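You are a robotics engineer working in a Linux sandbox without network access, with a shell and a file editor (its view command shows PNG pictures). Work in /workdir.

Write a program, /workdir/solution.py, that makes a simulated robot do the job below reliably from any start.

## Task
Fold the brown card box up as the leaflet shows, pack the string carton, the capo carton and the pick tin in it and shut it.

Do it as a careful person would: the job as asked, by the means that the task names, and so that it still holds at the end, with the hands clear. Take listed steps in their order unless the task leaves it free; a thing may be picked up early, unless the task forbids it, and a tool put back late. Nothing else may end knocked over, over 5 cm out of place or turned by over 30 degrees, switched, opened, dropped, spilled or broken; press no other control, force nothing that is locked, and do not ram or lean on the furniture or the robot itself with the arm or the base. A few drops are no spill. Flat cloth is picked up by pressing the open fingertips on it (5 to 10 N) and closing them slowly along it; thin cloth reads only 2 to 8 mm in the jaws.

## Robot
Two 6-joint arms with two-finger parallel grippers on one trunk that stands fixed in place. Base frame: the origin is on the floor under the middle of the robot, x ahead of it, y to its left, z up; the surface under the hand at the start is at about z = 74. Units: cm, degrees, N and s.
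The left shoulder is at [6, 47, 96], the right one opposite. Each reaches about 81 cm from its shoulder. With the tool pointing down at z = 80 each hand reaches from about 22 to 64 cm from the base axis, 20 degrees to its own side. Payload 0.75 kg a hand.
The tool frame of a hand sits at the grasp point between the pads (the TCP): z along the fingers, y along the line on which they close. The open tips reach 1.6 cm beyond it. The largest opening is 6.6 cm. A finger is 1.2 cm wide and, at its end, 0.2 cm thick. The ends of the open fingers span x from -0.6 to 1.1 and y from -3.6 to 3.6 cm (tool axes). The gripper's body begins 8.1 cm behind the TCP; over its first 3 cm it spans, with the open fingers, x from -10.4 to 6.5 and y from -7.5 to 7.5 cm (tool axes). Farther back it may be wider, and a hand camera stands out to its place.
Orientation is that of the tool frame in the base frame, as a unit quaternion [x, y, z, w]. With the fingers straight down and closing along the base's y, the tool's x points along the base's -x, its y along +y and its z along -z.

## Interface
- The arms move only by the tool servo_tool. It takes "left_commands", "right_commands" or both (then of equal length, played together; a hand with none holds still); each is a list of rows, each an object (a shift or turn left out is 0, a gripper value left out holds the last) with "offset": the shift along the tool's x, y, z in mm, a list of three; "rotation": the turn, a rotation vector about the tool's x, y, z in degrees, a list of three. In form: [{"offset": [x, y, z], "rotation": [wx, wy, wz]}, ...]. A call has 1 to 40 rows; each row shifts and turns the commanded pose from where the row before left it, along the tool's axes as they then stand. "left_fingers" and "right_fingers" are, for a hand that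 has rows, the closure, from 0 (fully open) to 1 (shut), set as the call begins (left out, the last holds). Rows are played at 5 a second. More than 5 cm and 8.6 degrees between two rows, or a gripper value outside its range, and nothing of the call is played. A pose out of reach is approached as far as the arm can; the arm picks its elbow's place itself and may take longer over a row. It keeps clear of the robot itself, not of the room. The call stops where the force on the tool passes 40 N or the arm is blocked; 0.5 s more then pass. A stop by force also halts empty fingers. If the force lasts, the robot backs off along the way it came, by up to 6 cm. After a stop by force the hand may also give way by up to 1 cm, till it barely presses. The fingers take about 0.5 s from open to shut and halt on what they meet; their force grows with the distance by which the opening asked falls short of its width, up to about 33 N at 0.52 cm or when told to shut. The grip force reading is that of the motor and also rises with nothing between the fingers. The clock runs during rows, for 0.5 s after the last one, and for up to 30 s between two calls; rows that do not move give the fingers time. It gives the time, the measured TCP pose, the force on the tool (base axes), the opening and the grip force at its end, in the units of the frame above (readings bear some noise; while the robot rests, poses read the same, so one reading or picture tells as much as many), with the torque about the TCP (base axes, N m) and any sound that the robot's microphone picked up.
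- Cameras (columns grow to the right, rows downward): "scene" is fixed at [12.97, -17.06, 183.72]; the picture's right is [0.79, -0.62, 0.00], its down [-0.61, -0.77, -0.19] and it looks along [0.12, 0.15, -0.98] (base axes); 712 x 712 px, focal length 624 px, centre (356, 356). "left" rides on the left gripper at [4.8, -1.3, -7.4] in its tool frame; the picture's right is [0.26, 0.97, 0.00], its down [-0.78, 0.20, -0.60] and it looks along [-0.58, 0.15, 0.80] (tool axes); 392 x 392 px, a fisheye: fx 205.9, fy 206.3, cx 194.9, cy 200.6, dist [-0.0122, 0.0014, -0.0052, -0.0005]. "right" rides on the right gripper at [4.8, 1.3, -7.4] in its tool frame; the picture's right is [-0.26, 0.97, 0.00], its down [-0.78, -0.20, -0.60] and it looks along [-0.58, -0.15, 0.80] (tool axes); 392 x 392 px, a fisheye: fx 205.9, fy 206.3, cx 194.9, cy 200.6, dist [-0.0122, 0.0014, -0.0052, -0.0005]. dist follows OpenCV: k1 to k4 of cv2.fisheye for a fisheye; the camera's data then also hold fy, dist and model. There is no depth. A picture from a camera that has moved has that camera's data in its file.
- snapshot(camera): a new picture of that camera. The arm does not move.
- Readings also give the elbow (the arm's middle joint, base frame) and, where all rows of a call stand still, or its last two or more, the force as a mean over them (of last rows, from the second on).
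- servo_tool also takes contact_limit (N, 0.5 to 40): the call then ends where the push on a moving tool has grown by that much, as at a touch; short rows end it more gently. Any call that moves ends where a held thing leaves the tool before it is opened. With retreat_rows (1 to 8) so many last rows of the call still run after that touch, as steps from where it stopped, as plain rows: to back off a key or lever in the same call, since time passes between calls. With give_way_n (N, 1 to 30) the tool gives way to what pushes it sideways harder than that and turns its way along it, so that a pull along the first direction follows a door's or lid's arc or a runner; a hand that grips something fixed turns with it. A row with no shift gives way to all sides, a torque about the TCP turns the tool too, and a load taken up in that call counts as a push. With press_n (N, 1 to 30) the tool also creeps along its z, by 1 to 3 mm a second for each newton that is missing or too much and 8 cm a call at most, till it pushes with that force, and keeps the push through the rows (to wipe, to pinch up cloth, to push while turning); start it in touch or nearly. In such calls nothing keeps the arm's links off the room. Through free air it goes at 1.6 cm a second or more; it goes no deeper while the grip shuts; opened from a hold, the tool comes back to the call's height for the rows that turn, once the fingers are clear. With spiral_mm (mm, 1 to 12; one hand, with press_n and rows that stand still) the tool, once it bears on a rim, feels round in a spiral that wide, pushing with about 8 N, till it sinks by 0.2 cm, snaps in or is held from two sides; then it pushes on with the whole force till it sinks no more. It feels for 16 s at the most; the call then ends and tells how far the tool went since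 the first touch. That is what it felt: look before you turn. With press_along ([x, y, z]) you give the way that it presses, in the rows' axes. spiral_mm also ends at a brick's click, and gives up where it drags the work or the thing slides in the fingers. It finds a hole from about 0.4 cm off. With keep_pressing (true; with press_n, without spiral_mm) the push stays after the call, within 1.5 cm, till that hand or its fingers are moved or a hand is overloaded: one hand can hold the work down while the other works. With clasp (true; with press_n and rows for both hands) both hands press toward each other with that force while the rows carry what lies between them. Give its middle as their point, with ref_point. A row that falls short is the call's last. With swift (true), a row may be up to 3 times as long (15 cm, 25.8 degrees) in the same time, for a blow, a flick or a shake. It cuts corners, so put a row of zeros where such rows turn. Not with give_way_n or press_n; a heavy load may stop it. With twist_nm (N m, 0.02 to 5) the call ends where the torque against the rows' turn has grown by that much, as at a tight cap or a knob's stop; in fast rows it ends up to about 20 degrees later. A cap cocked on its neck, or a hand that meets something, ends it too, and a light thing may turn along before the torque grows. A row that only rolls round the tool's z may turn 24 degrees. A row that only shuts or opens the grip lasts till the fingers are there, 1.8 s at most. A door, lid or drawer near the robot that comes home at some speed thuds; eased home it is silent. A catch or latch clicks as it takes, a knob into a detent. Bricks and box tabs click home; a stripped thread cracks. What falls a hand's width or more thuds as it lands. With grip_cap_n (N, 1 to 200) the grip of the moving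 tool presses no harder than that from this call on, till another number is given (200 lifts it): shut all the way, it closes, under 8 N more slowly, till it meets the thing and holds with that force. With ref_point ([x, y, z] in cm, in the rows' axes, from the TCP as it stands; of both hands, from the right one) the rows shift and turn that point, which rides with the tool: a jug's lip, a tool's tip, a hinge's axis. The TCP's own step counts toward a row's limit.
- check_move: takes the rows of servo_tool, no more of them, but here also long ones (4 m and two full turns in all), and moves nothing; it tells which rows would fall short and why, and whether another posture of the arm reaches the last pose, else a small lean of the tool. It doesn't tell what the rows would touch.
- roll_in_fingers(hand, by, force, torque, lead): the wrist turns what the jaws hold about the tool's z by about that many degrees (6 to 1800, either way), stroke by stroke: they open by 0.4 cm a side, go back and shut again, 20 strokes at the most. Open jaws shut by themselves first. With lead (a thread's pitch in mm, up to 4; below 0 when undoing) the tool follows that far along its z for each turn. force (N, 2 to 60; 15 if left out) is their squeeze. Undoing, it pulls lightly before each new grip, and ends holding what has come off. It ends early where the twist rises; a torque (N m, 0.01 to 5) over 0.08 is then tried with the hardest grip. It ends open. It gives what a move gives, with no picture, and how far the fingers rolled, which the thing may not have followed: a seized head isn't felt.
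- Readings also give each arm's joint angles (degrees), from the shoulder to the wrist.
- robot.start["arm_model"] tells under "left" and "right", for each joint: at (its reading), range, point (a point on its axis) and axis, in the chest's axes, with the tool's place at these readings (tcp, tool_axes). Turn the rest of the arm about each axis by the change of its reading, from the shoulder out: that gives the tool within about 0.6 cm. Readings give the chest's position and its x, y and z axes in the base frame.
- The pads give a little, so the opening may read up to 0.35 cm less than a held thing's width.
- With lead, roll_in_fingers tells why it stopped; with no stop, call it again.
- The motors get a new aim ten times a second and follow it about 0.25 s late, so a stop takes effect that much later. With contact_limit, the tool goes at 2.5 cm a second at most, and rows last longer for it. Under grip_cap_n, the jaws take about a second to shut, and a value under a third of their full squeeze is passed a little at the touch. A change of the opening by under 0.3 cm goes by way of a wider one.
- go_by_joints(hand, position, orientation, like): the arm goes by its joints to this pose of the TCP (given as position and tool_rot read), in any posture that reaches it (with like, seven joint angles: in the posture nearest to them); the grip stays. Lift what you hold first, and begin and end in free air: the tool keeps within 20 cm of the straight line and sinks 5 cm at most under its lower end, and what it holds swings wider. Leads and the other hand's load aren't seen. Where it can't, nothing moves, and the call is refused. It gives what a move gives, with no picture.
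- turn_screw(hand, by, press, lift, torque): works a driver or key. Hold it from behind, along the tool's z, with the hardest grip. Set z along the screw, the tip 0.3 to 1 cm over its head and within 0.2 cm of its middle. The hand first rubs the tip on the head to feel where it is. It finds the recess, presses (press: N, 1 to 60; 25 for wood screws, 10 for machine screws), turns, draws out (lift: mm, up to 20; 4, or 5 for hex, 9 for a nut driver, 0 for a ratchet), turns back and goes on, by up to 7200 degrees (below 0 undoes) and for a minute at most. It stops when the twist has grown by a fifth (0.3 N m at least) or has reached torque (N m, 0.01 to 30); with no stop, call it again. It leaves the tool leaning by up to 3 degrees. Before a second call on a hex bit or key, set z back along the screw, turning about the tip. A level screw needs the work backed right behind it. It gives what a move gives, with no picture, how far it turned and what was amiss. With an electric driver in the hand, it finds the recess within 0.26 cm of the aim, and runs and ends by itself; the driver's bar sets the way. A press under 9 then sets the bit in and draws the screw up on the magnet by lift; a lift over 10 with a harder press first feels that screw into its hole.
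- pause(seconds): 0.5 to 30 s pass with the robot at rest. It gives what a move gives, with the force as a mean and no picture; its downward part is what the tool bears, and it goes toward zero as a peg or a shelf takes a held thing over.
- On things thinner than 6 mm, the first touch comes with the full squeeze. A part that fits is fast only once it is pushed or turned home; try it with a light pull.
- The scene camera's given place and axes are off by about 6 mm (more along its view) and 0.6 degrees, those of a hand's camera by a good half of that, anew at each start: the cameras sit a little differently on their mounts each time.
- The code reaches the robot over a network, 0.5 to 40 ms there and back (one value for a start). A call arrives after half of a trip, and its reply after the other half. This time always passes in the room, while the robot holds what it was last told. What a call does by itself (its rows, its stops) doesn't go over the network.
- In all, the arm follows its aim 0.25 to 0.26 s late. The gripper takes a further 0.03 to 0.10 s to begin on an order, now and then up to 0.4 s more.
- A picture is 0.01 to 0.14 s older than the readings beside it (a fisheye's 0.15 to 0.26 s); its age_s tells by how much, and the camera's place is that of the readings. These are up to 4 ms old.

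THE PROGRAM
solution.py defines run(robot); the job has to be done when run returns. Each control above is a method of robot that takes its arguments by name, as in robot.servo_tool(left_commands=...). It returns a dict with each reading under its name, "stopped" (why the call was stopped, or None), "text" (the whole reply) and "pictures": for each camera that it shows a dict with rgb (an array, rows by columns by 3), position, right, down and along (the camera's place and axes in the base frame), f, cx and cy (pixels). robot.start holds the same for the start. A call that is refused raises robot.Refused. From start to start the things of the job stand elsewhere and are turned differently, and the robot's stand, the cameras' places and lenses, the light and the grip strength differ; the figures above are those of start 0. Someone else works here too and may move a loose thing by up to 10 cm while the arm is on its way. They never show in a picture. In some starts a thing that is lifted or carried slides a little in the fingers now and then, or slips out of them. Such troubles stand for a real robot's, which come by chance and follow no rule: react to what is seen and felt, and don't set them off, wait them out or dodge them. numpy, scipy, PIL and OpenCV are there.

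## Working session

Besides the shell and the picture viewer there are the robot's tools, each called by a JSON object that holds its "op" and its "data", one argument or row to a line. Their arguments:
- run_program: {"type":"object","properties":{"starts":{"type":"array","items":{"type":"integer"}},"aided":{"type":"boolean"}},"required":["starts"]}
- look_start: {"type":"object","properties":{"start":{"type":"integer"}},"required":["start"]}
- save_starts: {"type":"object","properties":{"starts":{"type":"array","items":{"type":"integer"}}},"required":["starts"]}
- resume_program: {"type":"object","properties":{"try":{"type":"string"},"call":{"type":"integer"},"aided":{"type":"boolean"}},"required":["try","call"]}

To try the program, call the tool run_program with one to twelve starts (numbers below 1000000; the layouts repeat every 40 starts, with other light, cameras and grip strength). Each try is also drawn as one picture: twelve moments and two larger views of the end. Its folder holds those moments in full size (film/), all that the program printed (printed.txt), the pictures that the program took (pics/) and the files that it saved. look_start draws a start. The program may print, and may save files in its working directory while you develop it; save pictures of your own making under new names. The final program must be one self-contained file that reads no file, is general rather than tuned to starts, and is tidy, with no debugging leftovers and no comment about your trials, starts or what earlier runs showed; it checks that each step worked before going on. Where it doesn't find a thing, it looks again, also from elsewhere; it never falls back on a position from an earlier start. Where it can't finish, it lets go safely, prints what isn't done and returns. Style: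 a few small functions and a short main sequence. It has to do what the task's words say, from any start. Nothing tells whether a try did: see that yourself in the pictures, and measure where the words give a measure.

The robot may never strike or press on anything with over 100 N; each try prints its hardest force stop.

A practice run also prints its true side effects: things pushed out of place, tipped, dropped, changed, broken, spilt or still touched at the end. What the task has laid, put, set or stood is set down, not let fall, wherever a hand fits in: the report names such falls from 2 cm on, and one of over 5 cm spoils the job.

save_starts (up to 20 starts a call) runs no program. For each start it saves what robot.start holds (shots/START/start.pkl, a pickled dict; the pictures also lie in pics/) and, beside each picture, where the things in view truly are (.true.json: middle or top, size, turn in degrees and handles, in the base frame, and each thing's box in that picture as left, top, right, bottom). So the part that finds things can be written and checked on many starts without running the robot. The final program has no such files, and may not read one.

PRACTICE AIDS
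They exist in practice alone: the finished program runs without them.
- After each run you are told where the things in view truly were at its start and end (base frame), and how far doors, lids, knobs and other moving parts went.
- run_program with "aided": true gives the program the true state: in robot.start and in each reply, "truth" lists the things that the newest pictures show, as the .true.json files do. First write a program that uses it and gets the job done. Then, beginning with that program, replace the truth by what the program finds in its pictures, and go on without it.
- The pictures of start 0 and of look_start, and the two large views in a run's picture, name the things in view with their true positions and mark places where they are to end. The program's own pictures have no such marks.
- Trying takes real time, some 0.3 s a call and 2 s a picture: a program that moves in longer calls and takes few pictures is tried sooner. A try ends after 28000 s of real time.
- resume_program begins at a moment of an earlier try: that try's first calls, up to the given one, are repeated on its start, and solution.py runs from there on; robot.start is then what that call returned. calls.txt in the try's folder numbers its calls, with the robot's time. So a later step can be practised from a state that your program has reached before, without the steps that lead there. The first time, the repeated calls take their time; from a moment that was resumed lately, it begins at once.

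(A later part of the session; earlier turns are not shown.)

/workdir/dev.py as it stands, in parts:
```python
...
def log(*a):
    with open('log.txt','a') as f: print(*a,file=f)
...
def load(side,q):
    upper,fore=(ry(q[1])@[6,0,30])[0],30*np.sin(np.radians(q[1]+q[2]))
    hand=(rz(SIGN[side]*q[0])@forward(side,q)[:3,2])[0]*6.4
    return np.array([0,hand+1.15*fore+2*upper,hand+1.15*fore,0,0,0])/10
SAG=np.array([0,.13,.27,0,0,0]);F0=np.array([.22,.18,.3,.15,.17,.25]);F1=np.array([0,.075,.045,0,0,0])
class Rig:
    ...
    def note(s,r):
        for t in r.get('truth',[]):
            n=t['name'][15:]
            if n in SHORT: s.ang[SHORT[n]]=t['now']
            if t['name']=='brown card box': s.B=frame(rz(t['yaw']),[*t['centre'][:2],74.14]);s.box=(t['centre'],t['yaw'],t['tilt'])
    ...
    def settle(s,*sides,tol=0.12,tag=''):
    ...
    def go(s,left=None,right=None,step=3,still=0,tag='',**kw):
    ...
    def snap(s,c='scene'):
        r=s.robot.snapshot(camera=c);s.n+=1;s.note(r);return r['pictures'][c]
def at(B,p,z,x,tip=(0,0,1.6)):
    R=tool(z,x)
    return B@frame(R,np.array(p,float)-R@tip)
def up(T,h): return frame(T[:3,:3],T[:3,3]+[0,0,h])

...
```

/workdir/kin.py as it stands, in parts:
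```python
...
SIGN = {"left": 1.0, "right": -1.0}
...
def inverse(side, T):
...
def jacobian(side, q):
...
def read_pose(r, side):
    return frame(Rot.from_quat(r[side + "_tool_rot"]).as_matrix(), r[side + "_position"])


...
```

{"op": "run_program", "data": {
  "starts": [21],
  "aided": true
}}

```text
start 21: the program ran to its end; ended at 46 s after 38 calls; force stops 1, the hardest at 40 N; side effects: none; picture: runs/009_start21/film.png
truly, at the start (base frame, cm): brown card box middle [40.1, 16.6, 74.1], turned 164.0 degrees; string carton middle [37.9, -32.8, 74.8], turned -96.0 degrees; brown card box inside top [40.0, 16.4, 74.3], turned 164.0 degrees; capo carton middle [52.4, -17.4, 74.8], turned -3.0 degrees; pick tin middle [42.3, 43.7, 74.8], turned 119.0 degrees; brown card box lid middle [33.8, -4.7, 74.1], turned to 0.0 degrees (shut 90.0, open 0.0); brown card box lid flap middle [30.9, -14.6, 74.1], turned to 0.0 degrees (shut 90.0, open 0.0); brown card box left lid wing middle [44.6, -8.2, 74.1], turned to 0.0 degrees (shut 90.0, open 0.0); brown card box wall top middle [44.1, 30.3, 74.1], turned to -0.0 degrees (shut 90.0, open 0.0); brown card box front wall middle [43.2, 27.4, 74.1], turned to -0.0 degrees (shut 90.0, open 0.0); brown card box inner wall middle [44.9, 33.1, 74.1], turned to -0.0 degrees (shut 90.0, open 0.0); brown card box right lid wing middle [22.9, -1.8, 74.1], turned to 0.0 degrees (shut 90.0, open 0.0); brown card box back wall middle [36.9, 5.7, 74.1], turned to -0.0 degrees (shut 90.0, open 0.0); brown card box right front ear middle [31.4, 30.8, 74.1], turned to -0.0 degrees (shut 90.0, open 0.0); brown card box left front ear middle [55.0, 23.9, 74.1], turned to -0.0 degrees (shut 90.0,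 open 0.0); brown card box left back ear middle [48.7, 2.3, 74.1], turned to 0.0 degrees (shut 90.0, open 0.0)
truly, at the end (base frame, cm): brown card box middle [43.6, 9.1, 74.2], turned -178.0 degrees; string carton middle [37.9, -32.8, 74.8], turned -96.0 degrees; brown card box inside top [43.6, 8.9, 74.3], turned -178.0 degrees; capo carton middle [59.1, -21.4, 74.8], turned 23.0 degrees; pick tin middle [42.3, 43.7, 74.8], turned 119.0 degrees; brown card box right front ear middle [31.0, 19.9, 74.6], turned to 8.2 degrees (shut 90.0, open 0.0); brown card box right side middle [31.3, 8.7, 74.2], turned to 0.1 degrees (shut 90.0, open 0.0); brown card box front wall middle [43.3, 20.4, 74.2], turned to 0.0 degrees (shut 90.0, open 0.0); brown card box wall top middle [43.2, 23.4, 74.2], turned to 0.0 degrees (shut 90.0, open 0.0); brown card box inner wall middle [43.1, 26.4, 74.2], turned to 0.0 degrees (shut 90.0, open 0.0); brown card box right back ear middle [31.7, -2.5, 74.2], turned to 0.4 degrees (shut 90.0, open 0.0); brown card box back wall middle [44.0, -2.2, 74.2], turned to -0.0 degrees (shut 90.0, open 0.0); brown card box left side middle [56.0, 9.5, 74.2], turned to 0.3 degrees (shut 90.0, open 0.0); brown card box left front ear middle [55.6, 20.8, 74.2], turned to 0.1 degrees (shut 90.0, open 0.0); brown card box left back ear middle [56.3, -1.7, 74.2], turned to 0.3 degrees (shut 90.0, open 0.0); brown card box right lid wing middle [33.1, -13.7, 74.2], turned to 0.3 degrees (shut 90.0, open 0.0)
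truly, parts that move: brown card box lid turns from 90 (shut) to 0 (open) degrees: 0 at the start, -0.1 to 0 on the way, -0 at the end; brown card box lid flap turns from 90 (shut) to 0 (open) degrees: 0 at the start, 0 to 0 on the way, 0 at the end; brown card box left lid wing turns from 90 (shut) to 0 (open) degrees: 0 at the start, 0 to 0 on the way, 0 at the end; brown card box wall top turns from 90 (shut) to 0 (open) degrees: -0 at the start, -0 to -0 on the way, 0 at the end; brown card box front wall turns from 90 (shut) to 0 (open) degrees: -0 at the start, -0 to 0.4 on the way, 0 at the end; brown card box inner wall turns from 90 (shut) to 0 (open) degrees: -0 at the start, -0 to -0 on the way, 0 at the end; brown card box right lid wing turns from 90 (shut) to 0 (open) degrees: 0 at the start, 0 to 0.3 on the way, 0.3 at the end; brown card box back wall turns from 90 (shut) to 0 (open) degrees: -0 at the start, -0 to 0.1 on the way, -0 at the end
```

```bash
cd /workdir; d=$(ls -d runs/* | tail -1); cat $d/log.txt
```

```text
2 hold: r tip[6.94 4.31 0.74] err[-0.08 -0.84  1.77] F[ 0. 12. 16.] w0.0  ([40.5, 17.6, 74.1], 163.0, 0) {} 
7 lean 45 down: l tip[ 12.11 -13.     2.49] err[ 0.12 -0.05  0.54] F[10. -3. 25.] w6.29  ([40.5, 17.7, 74.1], 163.0, 0) {} 
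touch [ 12.12 -15.3    0.12]
8 in: l tip[ 11.81 -12.67   2.52] err[-0.15 -1.29  0.37] F[  2. -18.  20.] w6.58  ([40.5, 17.7, 74.1], 163.0, 0) {} 
10 up 1: l tip[ 11.8  -11.92   2.55] err[-0.17 -0.64  0.15] F[-0. -5.  3.] w6.61  ([40.5, 17.7, 74.1], 163.0, 0) {} 
11 up 2: l tip[ 11.8  -11.91   2.55] err[-0.18 -0.73 -0.1 ] F[-3. -7. -2.] w6.61  ([40.5, 17.7, 74.1], 163.0, 0) {} 
12 up 3: l tip[ 11.81 -11.9    2.68] err[-0.16 -0.82 -0.21] F[-3. -7. -6.] w6.61  ([40.5, 17.7, 74.1], 163.0, 0) {'fear+': 1} 
13 up 4: l tip[ 11.8  -11.9    2.95] err[-0.17 -0.92 -0.2 ] F[-4. -9. -5.] w6.61  ([40.5, 17.7, 74.1], 163.0, 0) {'fear+': 4} 
14 up 5: l tip[ 11.79 -11.86   3.19] err[-0.17 -0.98 -0.21] F[-3. -9. -5.] w6.61  ([40.5, 17.7, 74.1], 163.0, 0) {'fear+': 6} 
15 up 6: l tip[ 11.8  -11.82   3.46] err[-0.17 -1.03 -0.18] F[-3. -8. -5.] w6.61  ([40.5, 17.7, 74.1], 163.0, 0) {'fear+': 9} 
17 push -12: l tip[ 11.78 -11.79   3.56] err[-0.17 -2.09 -0.25] F[ -1. -17.  -2.] w6.61  ([40.5, 17.7, 74.1], 163.0, 0) {'fear+': 10} 
19 back: l tip[ 11.79 -11.78   3.64] err[-0.16 -1.59 -0.17] F[ 5. -9.  2.] w6.61  ([40.5, 17.7, 74.1], 163.0, 0) {'fear+': 11} 
20 push -11: l tip[ 11.77 -11.6    4.11] err[-0.32 -2.37 -0.19] F[  0. -19.  -0.] w6.61  ([40.7, 17.3, 74.2], 164.0, 0) {'fear+': 16} 
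22 back: l tip[ 11.69 -11.91   3.39] err[-0.15 -1.32 -0.42] F[ 6. -7.  3.] w6.61  ([40.7, 17.1, 74.1], 165.0, 0) {'fear+': 8} 
23 push -10: l tip[ 11.73 -11.5    4.63] err[-0.58 -2.41 -0.17] F[  1. -21.   3.] w6.61  ([41.1, 16.0, 74.1], 167.0, 0) {'fear+': 21} 
25 back: l tip[ 11.59 -11.91   3.61] err[-0.24 -1.32 -0.2 ] F[ -1. -11.   4.] w6.61  ([41.1, 15.8, 74.1], 168.0, 0) {'fear+': 11} 
26 push -9: l tip[ 11.83 -11.29   5.13] err[-0.74 -2.22 -0.18] F[  1. -21.   5.] w6.61  ([41.8, 13.9, 74.1], 171.0, 0) {'fear+': 26} 
28 back: l tip[ 11.67 -11.94   3.35] err[-0.25 -1.36 -0.46] F[ -1. -12.   4.] w6.61  ([41.9, 13.7, 74.1], 172.0, 0) {'fear+': 8} 
29 push -8: l tip[ 11.82 -11.43   4.99] err[-0.83 -2.08 -0.32] F[  7. -21.   4.] w6.61  ([43.0, 11.0, 74.2], 177.0, 0) {'fear+': 25} 
31 back: l tip[ 11.68 -12.02   3.15] err[-0.33 -1.33 -0.66] F[ -0. -11.   3.] w6.61  ([43.2, 10.7, 74.1], 178.0, 0) {'fear+': 6} 
STOP stopped in row 6 (right hand): the force on the tool passed its limit at 40 N (the readings are from after the stop); the commanded pose is now the measured one
32 push -7: l tip[ 11.49 -12.23   3.47] err[0. 0. 0.] F[-2.  3. -0.] w6.61  ([43.7, 10.0, 74.1], -179.0, 0) {'fear+': 9} 
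34 back: l tip[ 11.79 -11.71   3.72] err[ 0.09 -0.33 -0.11] F[-5.  1. -4.] w6.61  ([43.6, 9.0, 74.1], -178.0, 0) {'fear+': 8} 
35 push -6: l tip[11.1  -7.33  4.47] err[-2.07 -3.12 -0.84] F[  5. -29.   3.] w6.57  ([44.8, 8.3, 74.1], -179.0, 0) {'fear+': 8} 
37 back: l tip[10.75 -9.82  3.62] err[ 0.1  -0.29 -0.21] F[-1.  2.  2.] w6.62  ([43.6, 9.1, 74.2], -178.0, 0) {'fear+': 8} 
```

```bash
cd /workdir; cat > e6.py <<'E'
def run(robot):
    g=Rig(robot);B=g.B
    H=at(B,[9,4,0.14],[-0.2,-0.5,-0.8],[0,1,0])
    g.go(right=up(H,6),right_fingers=1)
    g.go(right=up(H,-0.8),step=1,tag='hold');B=g.B
    lean=30
    z=[0,np.sin(np.radians(lean)),-np.cos(np.radians(lean))]
    L=lambda y,h:at(g.B,[12,y,h],z,[1,0,0],(0,3.3,1.6))
    A=lambda a,r:L(-8.31-r*np.cos(np.radians(a)),r*np.sin(np.radians(a)))
    g.go(left=L(-15.3,6),left_fingers=0)
    g.go(left=L(-15.3,1.2),step=1);g.settle('left')
    g.go(left=L(-15.3,-0.2),step=.5,tag=f'lean {lean} down')
    g.go(left=L(-13.6,-.1),step=.3,tag='in')
    for a in range(10,70,10): g.go(left=A(a,5.3),step=.4,tag=f'arc {a}')
    g.snap('left')
    g.go(left=A(50,8),step=1,still=3,tag='off')
    g.go(left=A(50,8),step=1,still=20,tag='wait')
    g.go(left=[A(10,8),A(10,4)],step=1,tag='under')
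    g.go(left=[A(50,4),A(90,4)],step=1,tag='90');g.snap('left')
    g.go(left=A(25,4),step=1,still=3,tag='off')
    g.go(left=A(25,4),step=1,still=20,tag='wait')
    g.go(left=[A(50,4),A(90,4),A(105,4)],step=1,tag='105');g.snap('left')
    g.go(left=[A(90,4),A(25,4)],step=1,still=3,tag='off')
    g.go(left=A(25,4),step=1,still=20,tag='wait')
    g.go(left=[A(50,4),A(90,4),A(120,4)],step=1,tag='120');g.snap('left')
    g.go(left=[A(90,4),A(25,4)],step=1,still=3,tag='off')
    g.go(left=A(25,4),step=1,still=20,tag='wait')
    g.go(left=[A(50,4),A(90,4),A(120,4)],step=1,still=25,tag='120 held');g.snap('left')
    g.go(left=[A(90,4),A(25,4)],step=1,still=3,tag='off')
    g.go(left=[A(50,4),A(90,4),A(120,4),A(145,4)],step=1,tag='145');g.snap('left')
    g.go(left=[A(120,4),A(90,4),A(25,4)],step=1,still=3,tag='off')
    g.go(left=A(25,4),step=1,still=20,tag='wait')
    for i in range(3):
        robot.pause(seconds=30);g.go(left=A(25,4),tag='30s')
    g.snap('left')
E
cat kin.py model.py dev.py e6.py > solution.py
```

```text
(no output)
```

{"op": "run_program", "data": {
  "starts": [21],
  "aided": true
}}

```text
start 21: the program ran to its end; ended at 172 s after 45 calls; force stops 0; side effects: order box is still touched; picture: runs/010_start21/film.png
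truly, at the start (base frame, cm): brown card box middle [40.1, 16.6, 74.1], turned 164.0 degrees; string carton middle [37.9, -32.8, 74.8], turned -96.0 degrees; brown card box inside top [40.0, 16.4, 74.3], turned 164.0 degrees; capo carton middle [52.4, -17.4, 74.8], turned -3.0 degrees; pick tin middle [42.3, 43.7, 74.8], turned 119.0 degrees; brown card box lid middle [33.8, -4.7, 74.1], turned to 0.0 degrees (shut 90.0, open 0.0); brown card box lid flap middle [30.9, -14.6, 74.1], turned to 0.0 degrees (shut 90.0, open 0.0); brown card box left lid wing middle [44.6, -8.2, 74.1], turned to 0.0 degrees (shut 90.0, open 0.0); brown card box wall top middle [44.1, 30.3, 74.1], turned to -0.0 degrees (shut 90.0, open 0.0); brown card box front wall middle [43.2, 27.4, 74.1], turned to -0.0 degrees (shut 90.0, open 0.0); brown card box inner wall middle [44.9, 33.1, 74.1], turned to -0.0 degrees (shut 90.0, open 0.0); brown card box right lid wing middle [22.9, -1.8, 74.1], turned to 0.0 degrees (shut 90.0, open 0.0); brown card box back wall middle [36.9, 5.7, 74.1], turned to -0.0 degrees (shut 90.0, open 0.0); brown card box right front ear middle [31.4, 30.8, 74.1], turned to -0.0 degrees (shut 90.0, open 0.0); brown card box left front ear middle [55.0, 23.9, 74.1], turned to -0.0 degrees (shut 90.0, open 0.0); brown card box left back ear middle [48.7, 2.3, 74.1], turned to 0.0 degrees (shut 90.0, open 0.0)
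truly, at the end (base frame, cm): brown card box middle [40.5, 17.6, 74.1], turned 163.0 degrees; string carton middle [37.9, -32.8, 74.8], turned -96.0 degrees; brown card box inside top [40.4, 17.4, 74.3], turned 163.0 degrees; capo carton middle [52.4, -17.4, 74.8], turned -3.0 degrees; pick tin middle [42.3, 43.7, 74.8], turned 119.0 degrees; brown card box right front ear middle [32.0, 31.9, 74.2], turned to -0.0 degrees (shut 90.0, open 0.0); brown card box right side middle [28.7, 21.1, 74.2], turned to 0.1 degrees (shut 90.0, open 0.0); brown card box right back ear middle [25.4, 10.4, 74.2], turned to 0.1 degrees (shut 90.0, open 0.0); brown card box back wall middle [37.2, 6.7, 74.1], turned to 0.0 degrees (shut 90.0, open 0.0); brown card box front wall middle [43.7, 28.4, 74.2], turned to 0.0 degrees (shut 90.0, open 0.0); brown card box wall top middle [44.6, 31.3, 74.2], turned to -0.0 degrees (shut 90.0, open 0.0); brown card box inner wall middle [45.5, 34.1, 74.2], turned to -0.0 degrees (shut 90.0, open 0.0); brown card box right lid wing middle [23.1, -0.7, 74.1], turned to 0.0 degrees (shut 90.0, open 0.0); brown card box lid middle [34.0, -3.6, 74.2], turned to -0.0 degrees (shut 90.0, open 0.0); brown card box left side middle [52.2, 14.0, 74.2], turned to -0.0 degrees (shut 90.0, open 0.0); brown card box left back ear middle [49.0, 3.2, 74.1], turned to 0.0 degrees (shut 90.0, open 0.0)
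truly, parts that move: brown card box lid turns from 90 (shut) to 0 (open) degrees: 0 at the start, -0.1 to 0 on the way, -0 at the end; brown card box lid flap turns from 90 (shut) to 0 (open) degrees: 0 at the start, 0 to 0 on the way, 0 at the end; brown card box left lid wing turns from 90 (shut) to 0 (open) degrees: 0 at the start, 0 to 0 on the way, 0 at the end; brown card box wall top turns from 90 (shut) to 0 (open) degrees: -0 at the start, -0 to -0 on the way, -0 at the end; brown card box front wall turns from 90 (shut) to 0 (open) degrees: -0 at the start, -0 to 0.1 on the way, 0 at the end; brown card box inner wall turns from 90 (shut) to 0 (open) degrees: -0 at the start, -0 to -0 on the way, -0 at the end; brown card box right lid wing turns from 90 (shut) to 0 (open) degrees: 0 at the start, 0 to 0 on the way, 0 at the end; brown card box back wall turns from 90 (shut) to 0 (open) degrees: -0 at the start, -0 to 0.1 on the way, 0 at the end
```

```bash
cd /workdir; d=$(ls -d runs/* | tail -1); cat $d/log.txt
```

```text
2 hold: r tip[9.15 4.35 0.66] err[ 0.14 -0.54  1.31] F[ 1. 14. 13.] w0.0  ([40.4, 17.3, 74.1], 163.0, 0) {} 
8 lean 30 down: l tip[ 11.93 -12.46   1.76] err[-0.06 -0.02  0.31] F[ 7.  0. 16.] w6.45  ([40.4, 17.4, 74.1], 163.0, 0) {} 
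9 in: l tip[ 11.72 -11.47   1.76] err[-0.25 -0.72  0.22] F[-3. -6.  1.] w6.61  ([40.4, 17.4, 74.1], 163.0, 0) {} 
10 arc 10: l tip[ 11.75 -11.4    2.51] err[-0.22 -0.72 -0.05] F[-4. -6. -6.] w6.61  ([40.4, 17.4, 74.1], 163.0, 0) {'fear+': 7} 
11 arc 20: l tip[ 12.13 -10.3    3.43] err[ 0.13  0.13 -0.03] F[-4. -1. -5.] w6.61  ([40.4, 17.4, 74.1], 163.0, 0) {} 
12 arc 30: l tip[ 12.02 -10.01   4.28] err[ 0.03  0.04 -0.01] F[-5. -1. -4.] w6.61  ([40.4, 17.4, 74.1], 163.0, 0) {} 
13 arc 40: l tip[12.06 -9.39  5.11] err[0.06 0.13 0.05] F[-5. -1. -4.] w6.61  ([40.4, 17.4, 74.1], 163.0, 0) {} 
14 arc 50: l tip[12.09 -8.72  5.73] err[0.09 0.14 0.02] F[-5. -2. -4.] w6.61  ([40.4, 17.4, 74.1], 163.0, 0) {} 
15 arc 60: l tip[12.3  -8.02  6.19] err[ 0.29  0.08 -0.05] F[-0. -1. -5.] w6.61  ([40.4, 17.4, 74.1], 163.0, 0) {} 
17 off: l tip[ 12.02 -10.46   7.86] err[0.03 0.13 0.08] F[ 1.  0. -4.] w6.61  ([40.4, 17.4, 74.1], 163.0, 0) {} 
18 wait: l tip[ 11.88 -10.4    7.96] err[-0.08  0.1   0.18] F[-1.  0. -4.] w6.61  ([40.4, 17.5, 74.1], 163.0, 0) {} 
19 under: l tip[11.96 -9.33  2.29] err[-0.04  0.07 -0.06] F[-1. -1.  2.] w6.61  ([40.4, 17.5, 74.1], 163.0, 0) {} 
20 90: l tip[12.04 -5.31  5.61] err[ 0.04  0.15 -0.03] F[ 0. -1. -5.] w6.61  ([40.4, 17.5, 74.1], 163.0, 0) {} 
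22 off: l tip[12.12 -8.94  3.3 ] err[ 0.12  0.14 -0.03] F[1. 1. 3.] w6.61  ([40.4, 17.5, 74.1], 163.0, 0) {} 
23 wait: l tip[12.11 -8.96  3.28] err[ 0.11  0.13 -0.05] F[1. 1. 2.] w6.61  ([40.4, 17.5, 74.1], 163.0, 0) {} 
24 105: l tip[12.05 -4.28  5.49] err[ 0.06  0.14 -0.02] F[ 6. -1.  2.] w6.61  ([40.4, 17.5, 74.1], 163.0, 0) {} 
26 off: l tip[11.91 -8.94  3.33] err[-0.08  0.14 -0.01] F[-1.  0.  4.] w6.61  ([40.4, 17.5, 74.1], 163.0, 0) {} 
27 wait: l tip[12.   -8.97  3.27] err[ 0.01  0.11 -0.07] F[-1.  1.  2.] w6.61  ([40.4, 17.5, 74.1], 163.0, 0) {} 
28 120: l tip[12.16 -3.15  5.09] err[ 0.16  0.3  -0.03] F[ 6. -2.  2.] w6.61  ([40.4, 17.5, 74.1], 163.0, 0) {} 
30 off: l tip[12.07 -8.91  3.31] err[ 0.07  0.17 -0.03] F[0. 1. 3.] w6.61  ([40.4, 17.5, 74.1], 163.0, 0) {} 
31 wait: l tip[12.09 -8.93  3.29] err[ 0.08  0.15 -0.05] F[1. 0. 1.] w6.61  ([40.4, 17.5, 74.1], 163.0, 0) {} 
32 120 held: l tip[11.97 -3.29  5.12] err[-0.02  0.16  0.01] F[ 4. -0.  2.] w6.61  ([40.4, 17.5, 74.1], 163.0, 0) {} 
34 off: l tip[12.07 -8.88  3.31] err[ 0.08  0.2  -0.03] F[-1.  1.  2.] w6.61  ([40.4, 17.5, 74.1], 163.0, 0) {} 
35 145: l tip[12.31 -1.98  3.93] err[ 0.31  0.19 -0.01] F[ 5. -2.  3.] w6.61  ([40.4, 17.5, 74.1], 163.0, 0) {} 
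37 off: l tip[12.2  -8.95  3.36] err[0.19 0.13 0.03] F[4. 0. 2.] w6.61  ([40.4, 17.5, 74.1], 163.0, 0) {} 
38 wait: l tip[12.15 -8.97  3.36] err[0.15 0.11 0.03] F[2. 1. 2.] w6.61  ([40.4, 17.5, 74.1], 163.0, 0) {} 
39 30s: l tip[12.13 -8.91  3.24] err[ 0.16  0.08 -0.09] F[ 0. -0.  0.] w6.61  ([40.4, 17.6, 74.1], 163.0, 0) {} 
40 30s: l tip[12.22 -8.89  3.25] err[ 0.12  0.16 -0.08] F[-3.  0. -2.] w6.61  ([40.5, 17.6, 74.1], 163.0, 0) {} 
41 30s: l tip[12.17 -9.01  3.37] err[0.17 0.07 0.04] F[6. 1. 2.] w6.61  ([40.5, 17.6, 74.1], 163.0, 0) {} 
```

```bash
cd /workdir; python3 - <<'E'
s=open('e6.py').read()
s=s.replace('lean=30','lean=45').replace("g.go(left=L(-13.6,-.1),step=.3,tag='in')","g.go(left=L(-13.2,-.1),step=.3,tag='in')").replace("for a in range(10,70,10): g.go(left=A(a,5.3),step=.4,tag=f'arc {a}')","for a in (5,10,15,20,30,40,50,60): g.go(left=A(a,4.9),step=.4,tag=f'arc {a}')\n    if g.ang['fear+']<20: return")
open('e6.py','w').write(s)
E
cat kin.py model.py dev.py e6.py > solution.py
```

```text
(no output)
```

{"op": "run_program", "data": {
  "starts": [21],
  "aided": true
}}

```text
start 21: the program ran to its end; ended at 173 s after 45 calls; force stops 0; side effects: order box is still touched; picture: runs/011_start21/film.png
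truly, at the start (base frame, cm): brown card box middle [40.1, 16.6, 74.1], turned 164.0 degrees; string carton middle [37.9, -32.8, 74.8], turned -96.0 degrees; brown card box inside top [40.0, 16.4, 74.3], turned 164.0 degrees; capo carton middle [52.4, -17.4, 74.8], turned -3.0 degrees; pick tin middle [42.3, 43.7, 74.8], turned 119.0 degrees; brown card box lid middle [33.8, -4.7, 74.1], turned to 0.0 degrees (shut 90.0, open 0.0); brown card box lid flap middle [30.9, -14.6, 74.1], turned to 0.0 degrees (shut 90.0, open 0.0); brown card box left lid wing middle [44.6, -8.2, 74.1], turned to 0.0 degrees (shut 90.0, open 0.0); brown card box wall top middle [44.1, 30.3, 74.1], turned to -0.0 degrees (shut 90.0, open 0.0); brown card box front wall middle [43.2, 27.4, 74.1], turned to -0.0 degrees (shut 90.0, open 0.0); brown card box inner wall middle [44.9, 33.1, 74.1], turned to -0.0 degrees (shut 90.0, open 0.0); brown card box right lid wing middle [22.9, -1.8, 74.1], turned to 0.0 degrees (shut 90.0, open 0.0); brown card box back wall middle [36.9, 5.7, 74.1], turned to -0.0 degrees (shut 90.0, open 0.0); brown card box right front ear middle [31.4, 30.8, 74.1], turned to -0.0 degrees (shut 90.0, open 0.0); brown card box left front ear middle [55.0, 23.9, 74.1], turned to -0.0 degrees (shut 90.0, open 0.0); brown card box left back ear middle [48.7, 2.3, 74.1], turned to 0.0 degrees (shut 90.0, open 0.0)
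truly, at the end (base frame, cm): brown card box middle [40.5, 17.5, 74.1], turned 163.0 degrees; string carton middle [37.9, -32.8, 74.8], turned -96.0 degrees; brown card box inside top [40.4, 17.4, 74.3], turned 163.0 degrees; capo carton middle [52.4, -17.4, 74.8], turned -3.0 degrees; pick tin middle [42.3, 43.7, 74.8], turned 119.0 degrees; brown card box right front ear middle [31.3, 29.7, 77.0], turned to 76.9 degrees (shut 90.0, open 0.0); brown card box right side middle [28.7, 21.1, 74.2], turned to 0.1 degrees (shut 90.0, open 0.0); brown card box right back ear middle [25.4, 10.4, 74.2], turned to 0.1 degrees (shut 90.0, open 0.0); brown card box back wall middle [37.2, 6.7, 74.1], turned to 0.0 degrees (shut 90.0, open 0.0); brown card box front wall middle [43.8, 28.4, 74.2], turned to 0.1 degrees (shut 90.0, open 0.0); brown card box wall top middle [44.6, 31.2, 74.2], turned to -0.0 degrees (shut 90.0, open 0.0); brown card box inner wall middle [45.5, 34.0, 74.2], turned to -0.0 degrees (shut 90.0, open 0.0); brown card box right lid wing middle [23.1, -0.7, 74.1], turned to 0.0 degrees (shut 90.0, open 0.0); brown card box lid middle [34.0, -3.6, 74.2], turned to -0.0 degrees (shut 90.0, open 0.0); brown card box left side middle [52.2, 13.9, 74.2], turned to -0.0 degrees (shut 90.0, open 0.0); brown card box left back ear middle [48.9, 3.2, 74.1], turned to 0.0 degrees (shut 90.0, open 0.0)
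truly, parts that move: brown card box lid turns from 90 (shut) to 0 (open) degrees: 0 at the start, -0.1 to 0 on the way, -0 at the end; brown card box lid flap turns from 90 (shut) to 0 (open) degrees: 0 at the start, 0 to 0 on the way, 0 at the end; brown card box left lid wing turns from 90 (shut) to 0 (open) degrees: 0 at the start, 0 to 0 on the way, 0 at the end; brown card box wall top turns from 90 (shut) to 0 (open) degrees: -0 at the start, -0 to -0 on the way, -0 at the end; brown card box front wall turns from 90 (shut) to 0 (open) degrees: -0 at the start, -0 to 0.2 on the way, 0.1 at the end; brown card box inner wall turns from 90 (shut) to 0 (open) degrees: -0 at the start, -0 to -0 on the way, -0 at the end; brown card box right lid wing turns from 90 (shut) to 0 (open) degrees: 0 at the start, 0 to 0 on the way, 0 at the end; brown card box back wall turns from 90 (shut) to 0 (open) degrees: -0 at the start, -0 to 0.1 on the way, 0 at the end
```

```bash
cd /workdir; d=$(ls -d runs/* | tail -1); cat $d/log.txt | sed 's/w6.6. *(.*) / /'
```

```text
2 hold: r tip[9.15 4.35 0.66] err[ 0.14 -0.54  1.31] F[ 1. 14. 13.] w0.0  ([40.4, 17.3, 74.1], 163.0, 0) {} 
6 lean 45 down: l tip[ 12.06 -13.05   2.5 ] err[ 0.05 -0.08  0.36] F[10. -1. 17.] w6.37  ([40.4, 17.4, 74.1], 163.0, 0) {} 
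7 in: l tip[ 11.34 -11.89   2.55] err[-0.61 -1.01  0.33] F[-3. -8.  4.] w6.59  ([40.4, 17.4, 74.1], 163.0, 0) {} 
8 arc 5: l tip[ 11.63 -11.88   2.71] err[-0.34 -1.   -0.03] F[-4. -7. -5.] w6.59  ([40.4, 17.4, 74.1], 163.0, 0) {'fear+': 2} 
9 arc 10: l tip[ 11.59 -11.82   3.03] err[-0.38 -1.   -0.13] F[-3. -9. -4.] w6.59  ([40.4, 17.4, 74.1], 163.0, 0) {'fear+': 5} 
10 arc 15: l tip[ 11.62 -11.79   3.41] err[-0.35 -1.06 -0.17] F[-3. -8. -6.] w6.59  ([40.4, 17.4, 74.1], 163.0, 0) {'fear+': 9} 
11 arc 20: l tip[ 11.62 -11.69   3.86] err[-0.34 -1.09 -0.13] F[-4. -8. -4.] w6.59  ([40.4, 17.4, 74.1], 163.0, 0) {'fear+': 13} 
12 arc 30: l tip[ 11.62 -11.43   4.7 ] err[-0.34 -1.19 -0.06] F[-2. -9. -3.] w6.59  ([40.4, 17.4, 74.1], 163.0, 0) {'fear+': 22} 
13 arc 40: l tip[ 11.62 -11.03   5.5 ] err[-0.33 -1.28  0.04] F[ -3. -11.   0.] w6.59  ([40.4, 17.4, 74.1], 163.0, 0) {'fear+': 30} 
14 arc 50: l tip[ 11.58 -10.58   6.21] err[-0.37 -1.43  0.14] F[  1. -13.   4.] w6.59  ([40.4, 17.4, 74.1], 163.0, 0) {'fear+': 38} 
15 arc 60: l tip[11.54 -9.95  6.85] err[-0.42 -1.5   0.3 ] F[  3. -15.   9.] w6.59  ([40.4, 17.4, 74.1], 163.0, 0) {'fear+': 47} 
17 off: l tip[ 11.91 -11.04   8.52] err[-0.09  0.08  0.06] F[ 2.  1. -5.] w6.59  ([40.4, 17.4, 74.1], 163.0, 0) {'fear+': 20} 
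18 wait: l tip[ 11.81 -11.09   8.61] err[-0.19  0.03  0.15] F[ 0.  0. -4.] w6.59  ([40.4, 17.4, 74.1], 163.0, 0) {'fear+': 20} 
19 under: l tip[ 11.84 -10.06   2.96] err[-0.16 -0.14 -0.06] F[-2. -1.  4.] w6.59  ([40.4, 17.4, 74.1], 163.0, 0) {'fear+': 20} 
20 90: l tip[11.73 -6.13  6.36] err[-0.26 -0.15  0.03] F[-5. -1. -5.] w6.59  ([40.4, 17.4, 74.1], 163.0, 0) {'fear+': 91} 
22 off: l tip[11.99 -9.56  4.07] err[-0.    0.05  0.05] F[5. 2. 2.] w6.59  ([40.4, 17.4, 74.1], 163.0, 0) {'fear+': 44} 
23 wait: l tip[11.93 -9.62  4.08] err[-0.07 -0.01  0.06] F[3. 2. 2.] w6.59  ([40.4, 17.4, 74.1], 163.0, 0) {'fear+': 44} 
24 105: l tip[11.78 -5.07  6.24] err[-0.21 -0.12  0.05] F[-1. -2.  1.] w6.59  ([40.4, 17.4, 74.1], 163.0, 0) {'fear+': 108} 
26 off: l tip[11.96 -9.42  4.05] err[-0.01  0.09  0.03] F[4. 2. 3.] w6.59  ([40.4, 17.5, 74.1], 163.0, 0) {'fear+': 53} 
27 wait: l tip[11.93 -9.59  4.02] err[-0.07  0.02 -0.  ] F[4. 2. 2.] w6.59  ([40.4, 17.5, 74.1], 163.0, 0) {'fear+': 53} 
28 120: l tip[11.89 -3.92  5.78] err[-0.11  0.06 -0.01] F[-2. -2.  2.] w6.59  ([40.4, 17.5, 74.1], 163.0, 0) {'fear+': 125} 
30 off: l tip[12.   -9.53  4.04] err[-0.    0.07  0.02] F[4. 2. 3.] w6.59  ([40.4, 17.5, 74.1], 163.0, 0) {'fear+': 62} 
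31 wait: l tip[11.94 -9.56  4.01] err[-0.05  0.04 -0.01] F[3. 2. 2.] w6.59  ([40.4, 17.5, 74.1], 163.0, 0) {'fear+': 62} 
32 120 held: l tip[11.88 -4.1   5.64] err[-0.11 -0.12 -0.16] F[ 1. -2.  3.] w6.59  ([40.4, 17.5, 74.1], 163.0, 0) {'fear+': 124} 
34 off: l tip[12.07 -9.63  4.05] err[ 0.07 -0.02  0.03] F[4. 1. 3.] w6.59  ([40.4, 17.5, 74.1], 163.0, 0) {'fear+': 71} 
35 145: l tip[12.04 -2.85  4.63] err[ 0.05 -0.14  0.01] F[ 1. -2.  2.] w6.59  ([40.4, 17.5, 74.1], 163.0, 0) {'fear+': 150} 
37 off: l tip[11.96 -9.63  4.16] err[-0.04 -0.02  0.14] F[4. 2. 3.] w6.59  ([40.4, 17.5, 74.1], 163.0, 0) {'fear+': 77} 
38 wait: l tip[11.87 -9.67  4.17] err[-0.13 -0.06  0.15] F[4. 3. 3.] w6.59  ([40.4, 17.5, 74.1], 163.0, 0) {'fear+': 77} 
39 30s: l tip[11.82 -9.69  4.14] err[-0.27 -0.11  0.12] F[0. 1. 2.] w6.59  ([40.5, 17.5, 74.1], 163.0, 0) {'fear+': 77} 
40 30s: l tip[11.81 -9.71  4.11] err[-0.18 -0.11  0.09] F[1. 1. 1.] w6.59  ([40.5, 17.5, 74.1], 163.0, 0) {'fear+': 77} 
41 30s: l tip[11.75 -9.77  4.08] err[-0.25 -0.17  0.06] F[ 1. -0.  1.] w6.59  ([40.5, 17.5, 74.1], 163.0, 0) {'fear+': 77} 
```

```bash
cd /workdir
python3 - <<'E'
s=open('e6.py').read()
s=s[:s.index("    g.go(left=[A(50,4),A(90,4)],step=1,tag='90')")]
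s+='''    for ang,ts in ((100,(0,0,0,2,5,10,20,30)),(125,(0,5,20,30)),(160,(0,5,20))):
      for t in ts:
        g.go(left=[A(a,4) for a in np.linspace(25,ang,6)],step=2)
        if t: g.note(robot.pause(seconds=t))
        a=g.ang['fear+']
        g.go(left=[A(a,4) for a in np.linspace(ang,25,6)],step=2,still=3)
        log(ang,t,a,g.ang['fear+'])
    for i in range(3):
        g.note(robot.pause(seconds=30));log(g.ang['fear+'])
'''
open('e7.py','w').write(s)
E
cat kin.py model.py dev.py e7.py > solution.py
```

```text
(no output)
```

{"op": "run_program", "data": {
  "starts": [21],
  "aided": true
}}

```text
start 21: the program ran to its end; ended at 337 s after 62 calls; force stops 0; side effects: order box is still touched; picture: runs/012_start21/film.png
truly, at the start (base frame, cm): brown card box middle [40.1, 16.6, 74.1], turned 164.0 degrees; string carton middle [37.9, -32.8, 74.8], turned -96.0 degrees; brown card box inside top [40.0, 16.4, 74.3], turned 164.0 degrees; capo carton middle [52.4, -17.4, 74.8], turned -3.0 degrees; pick tin middle [42.3, 43.7, 74.8], turned 119.0 degrees; brown card box lid middle [33.8, -4.7, 74.1], turned to 0.0 degrees (shut 90.0, open 0.0); brown card box lid flap middle [30.9, -14.6, 74.1], turned to 0.0 degrees (shut 90.0, open 0.0); brown card box left lid wing middle [44.6, -8.2, 74.1], turned to 0.0 degrees (shut 90.0, open 0.0); brown card box wall top middle [44.1, 30.3, 74.1], turned to -0.0 degrees (shut 90.0, open 0.0); brown card box front wall middle [43.2, 27.4, 74.1], turned to -0.0 degrees (shut 90.0, open 0.0); brown card box inner wall middle [44.9, 33.1, 74.1], turned to -0.0 degrees (shut 90.0, open 0.0); brown card box right lid wing middle [22.9, -1.8, 74.1], turned to 0.0 degrees (shut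 90.0, open 0.0); brown card box back wall middle [36.9, 5.7, 74.1], turned to -0.0 degrees (shut 90.0, open 0.0); brown card box right front ear middle [31.4, 30.8, 74.1], turned to -0.0 degrees (shut 90.0, open 0.0); brown card box left front ear middle [55.0, 23.9, 74.1], turned to -0.0 degrees (shut 90.0, open 0.0); brown card box left back ear middle [48.7, 2.3, 74.1], turned to 0.0 degrees (shut 90.0, open 0.0)
truly, at the end (base frame, cm): brown card box middle [40.4, 17.6, 74.1], turned 163.0 degrees; string carton middle [37.9, -32.8, 74.8], turned -96.0 degrees; brown card box inside top [40.4, 17.4, 74.3], turned 163.0 degrees; capo carton middle [52.4, -17.4, 74.8], turned -3.0 degrees; pick tin middle [42.3, 43.7, 74.8], turned 119.0 degrees; brown card box right front ear middle [30.9, 28.5, 77.0], turned to 101.9 degrees (shut 90.0, open 0.0); brown card box right side middle [28.6, 21.1, 74.2], turned to 0.1 degrees (shut 90.0, open 0.0); brown card box right back ear middle [25.4, 10.4, 74.2], turned to 0.1 degrees (shut 90.0, open 0.0); brown card box back wall middle [37.1, 6.7, 74.1], turned to 0.0 degrees (shut 90.0, open 0.0); brown card box front wall middle [43.7, 28.4, 74.2], turned to -0.0 degrees (shut 90.0, open 0.0); brown card box wall top middle [44.5, 31.3, 74.2], turned to -0.0 degrees (shut 90.0, open 0.0); brown card box inner wall middle [45.4, 34.1, 74.2], turned to -0.0 degrees (shut 90.0, open 0.0); brown card box right lid wing middle [23.1, -0.7, 74.1], turned to 0.0 degrees (shut 90.0, open 0.0); brown card box lid middle [34.0, -3.6, 74.2], turned to -0.0 degrees (shut 90.0, open 0.0); brown card box left side middle [52.2, 14.0, 74.2], turned to -0.0 degrees (shut 90.0, open 0.0); brown card box left back ear middle [48.9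, 3.3, 74.1], turned to 0.0 degrees (shut 90.0, open 0.0)
truly, parts that move: brown card box lid turns from 90 (shut) to 0 (open) degrees: 0 at the start, -0.1 to 0 on the way, -0 at the end; brown card box lid flap turns from 90 (shut) to 0 (open) degrees: 0 at the start, 0 to 0 on the way, 0 at the end; brown card box left lid wing turns from 90 (shut) to 0 (open) degrees: 0 at the start, 0 to 0 on the way, 0 at the end; brown card box wall top turns from 90 (shut) to 0 (open) degrees: -0 at the start, -0 to -0 on the way, -0 at the end; brown card box front wall turns from 90 (shut) to 0 (open) degrees: -0 at the start, -0 to -0 on the way, -0 at the end; brown card box inner wall turns from 90 (shut) to 0 (open) degrees: -0 at the start, -0 to -0 on the way, -0 at the end; brown card box right lid wing turns from 90 (shut) to 0 (open) degrees: 0 at the start, 0 to 0 on the way, 0 at the end; brown card box back wall turns from 90 (shut) to 0 (open) degrees: -0 at the start, -0 to 0.1 on the way, 0 at the end
```

```bash
cd /workdir; d=$(ls -d runs/* | tail -1); tail -19 $d/log.txt | sed 's/w6.6. *(.*) / /'
```

```text
19 under: l tip[ 11.85 -10.1    2.9 ] err[-0.14 -0.18 -0.12] F[-1. -2.  2.]  {'fear+': 20} 
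100 0 101.2 49.6
100 0 102.1 52.2
100 0 101.3 53.8
100 2 103.1 58.1
100 5 103.8 60.3
100 10 103.4 60.3
100 20 104.5 61.1
100 30 106.2 62.2
125 0 131.2 67.3
125 5 129.0 74.0
125 20 131.0 77.1
125 30 129.7 77.1
160 0 167.8 85.6
160 5 166.0 97.4
160 20 169.1 102.0
102.0
101.9
101.9
```

```bash
cd /workdir
cat > t9.py <<'E'
exec(open('kin.py').read());exec(open('model.py').read());exec(open('dev.py').read())
import glob
rows=[]
for r in ('007','009'):
  for e in pickle.load(open(glob.glob(f'runs/{r}*/log.pkl')[0],'rb')):
    for k in SIGN:
        q=inverse(k,read_pose(e['r'],k));qc=inverse(k,e['cmd'][k]);d=q-qc-SAG*load(k,q)
        J=jacobian(k,q);J[:3]*=0.01*180/np.pi
        F=np.array(e['r'][k+'_wrist_force']);M=np.array(e['r'][k+'_moment'])
        if np.linalg.norm(F)>8 and not e['r']['stopped']: rows.append((k,d,J.T@np.r_[F,M],J.T@np.r_[F,0*M],F,M))
for k in SIGN:
  D=np.array([r[1] for r in rows if r[0]==k]);T=np.array([r[2] for r in rows if r[0]==k])
  for j in range(6):
    c=np.polyfit(T[:,j],D[:,j],1);print(k,j,'deg/Nm',c,'res',np.std(D[:,j]-np.polyval(c,T[:,j])).round(2),'range',D[:,j].min().round(1),D[:,j].max().round(1),T[:,j].min().round(1),T[:,j].max().round(1))
for r in rows[::6]: print(r[0],r[1],r[2],r[4],r[5])
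E
python3 t9.py
```

```text
left 0 deg/Nm [ 0.72 -0.12] res 0.38 range -5.4 0.2 -6.0 1.0
left 1 deg/Nm [0.31 0.26] res 0.52 range -2.7 0.9 -8.8 1.0
left 2 deg/Nm [0.22 0.24] res 0.29 range -0.7 1.9 -3.6 6.2
left 3 deg/Nm [ 0.97 -0.26] res 0.38 range -2.4 0.9 -2.1 0.8
left 4 deg/Nm [ 0.3  -0.19] res 0.45 range -1.4 1.9 -2.8 3.7
left 5 deg/Nm [1.36 0.06] res 0.38 range -0.7 1.6 -0.1 0.3
right 0 deg/Nm [0.87 0.43] res 0.5 range -4.6 -0.2 -3.5 -0.3
right 1 deg/Nm [ 0.08 -1.15] res 0.15 range -1.9 -0.7 -9.4 0.3
right 2 deg/Nm [0.23 0.07] res 0.18 range -0.7 1.1 -3.6 2.6
right 3 deg/Nm [ 0.64 -0.26] res 0.17 range -0.9 0.1 -0.6 0.1
right 4 deg/Nm [0.02 0.01] res 0.15 range -0.3 0.3 -0.9 1.7
right 5 deg/Nm [0.53 0.02] res 0.2 range -0.3 0.4 -0.1 0.3
left [-0.11 -0.71  0.89 -0.48 -0.3   0.45] [ 0.68  0.95  3.25 -0.19  2.54  0.02] [-11.4   6.1   1.2] [ 0.07 -0.07  0.03]
left [ 0.24 -1.84 -0.31  0.25  0.52  0.28] [ 0.98 -6.73 -0.76  0.64  2.34  0.09] [-10.7   5.   16.2] [0.07 0.03 0.08]
left [-0.03  0.86 -0.51 -1.49 -0.05  1.6 ] [-0.27  0.21 -2.21  0.07 -1.   -0.01] [ 7.4 -4.4 -3.4] [ 0.04  0.07 -0.03]
left [-0.45 -2.06 -0.74  0.37 -0.   -0.18] [-0.22 -7.36 -2.85  0.47  0.67 -0.11] [-1.2  1.9 19.7] [-0.08 -0.61  0.04]
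right [-0.21 -1.85 -0.37 -0.73 -0.1   0.29] [-1.35 -8.   -2.56 -0.43  0.16 -0.1 ] [-2.1 -9.9 15.2] [-0.15 -0.06  0.01]
left [-2.66 -0.4  -0.1  -1.27 -0.06  0.39] [-4.95 -5.67 -2.61 -0.83 -0.25  0.31] [ 2.8 17.5 19.7] [ 1.31  0.33 -0.23]
left [-1.88  0.65 -0.25 -0.3  -1.09 -0.64] [-2.79 -0.   -2.51 -0.14 -2.35 -0.03] [ 6.6  6.9 -4.8] [ 0.27 -0.13  0.01]
left [-3.77  0.42 -0.31 -2.01 -0.89 -0.29] [-4.9  -0.58 -2.34 -1.28 -2.74 -0.15] [ 5.9 16.1 -1.7] [ 0.47 -0.03 -0.3 ]
left [-1.97 -0.3   0.46 -1.07 -1.11 -0.17] [-1.91 -0.35  1.17 -1.2  -0.45  0.1 ] [-3.5  8.7  3.4] [ 0.57 -0.06  0.06]
left [-4.3   0.27 -0.04 -2.06 -0.6   0.05] [-5.81 -1.11 -0.07 -1.52 -2.4   0.02] [ 2.7 20.5  4.8] [ 0.91  0.   -0.13]
left [-1.98 -0.02  0.34 -0.76 -1.   -0.01] [-3.04 -0.35  0.94 -0.6  -1.29 -0.02] [ 0.8 11.4  3.3] [ 0.42  0.11 -0.16]
```

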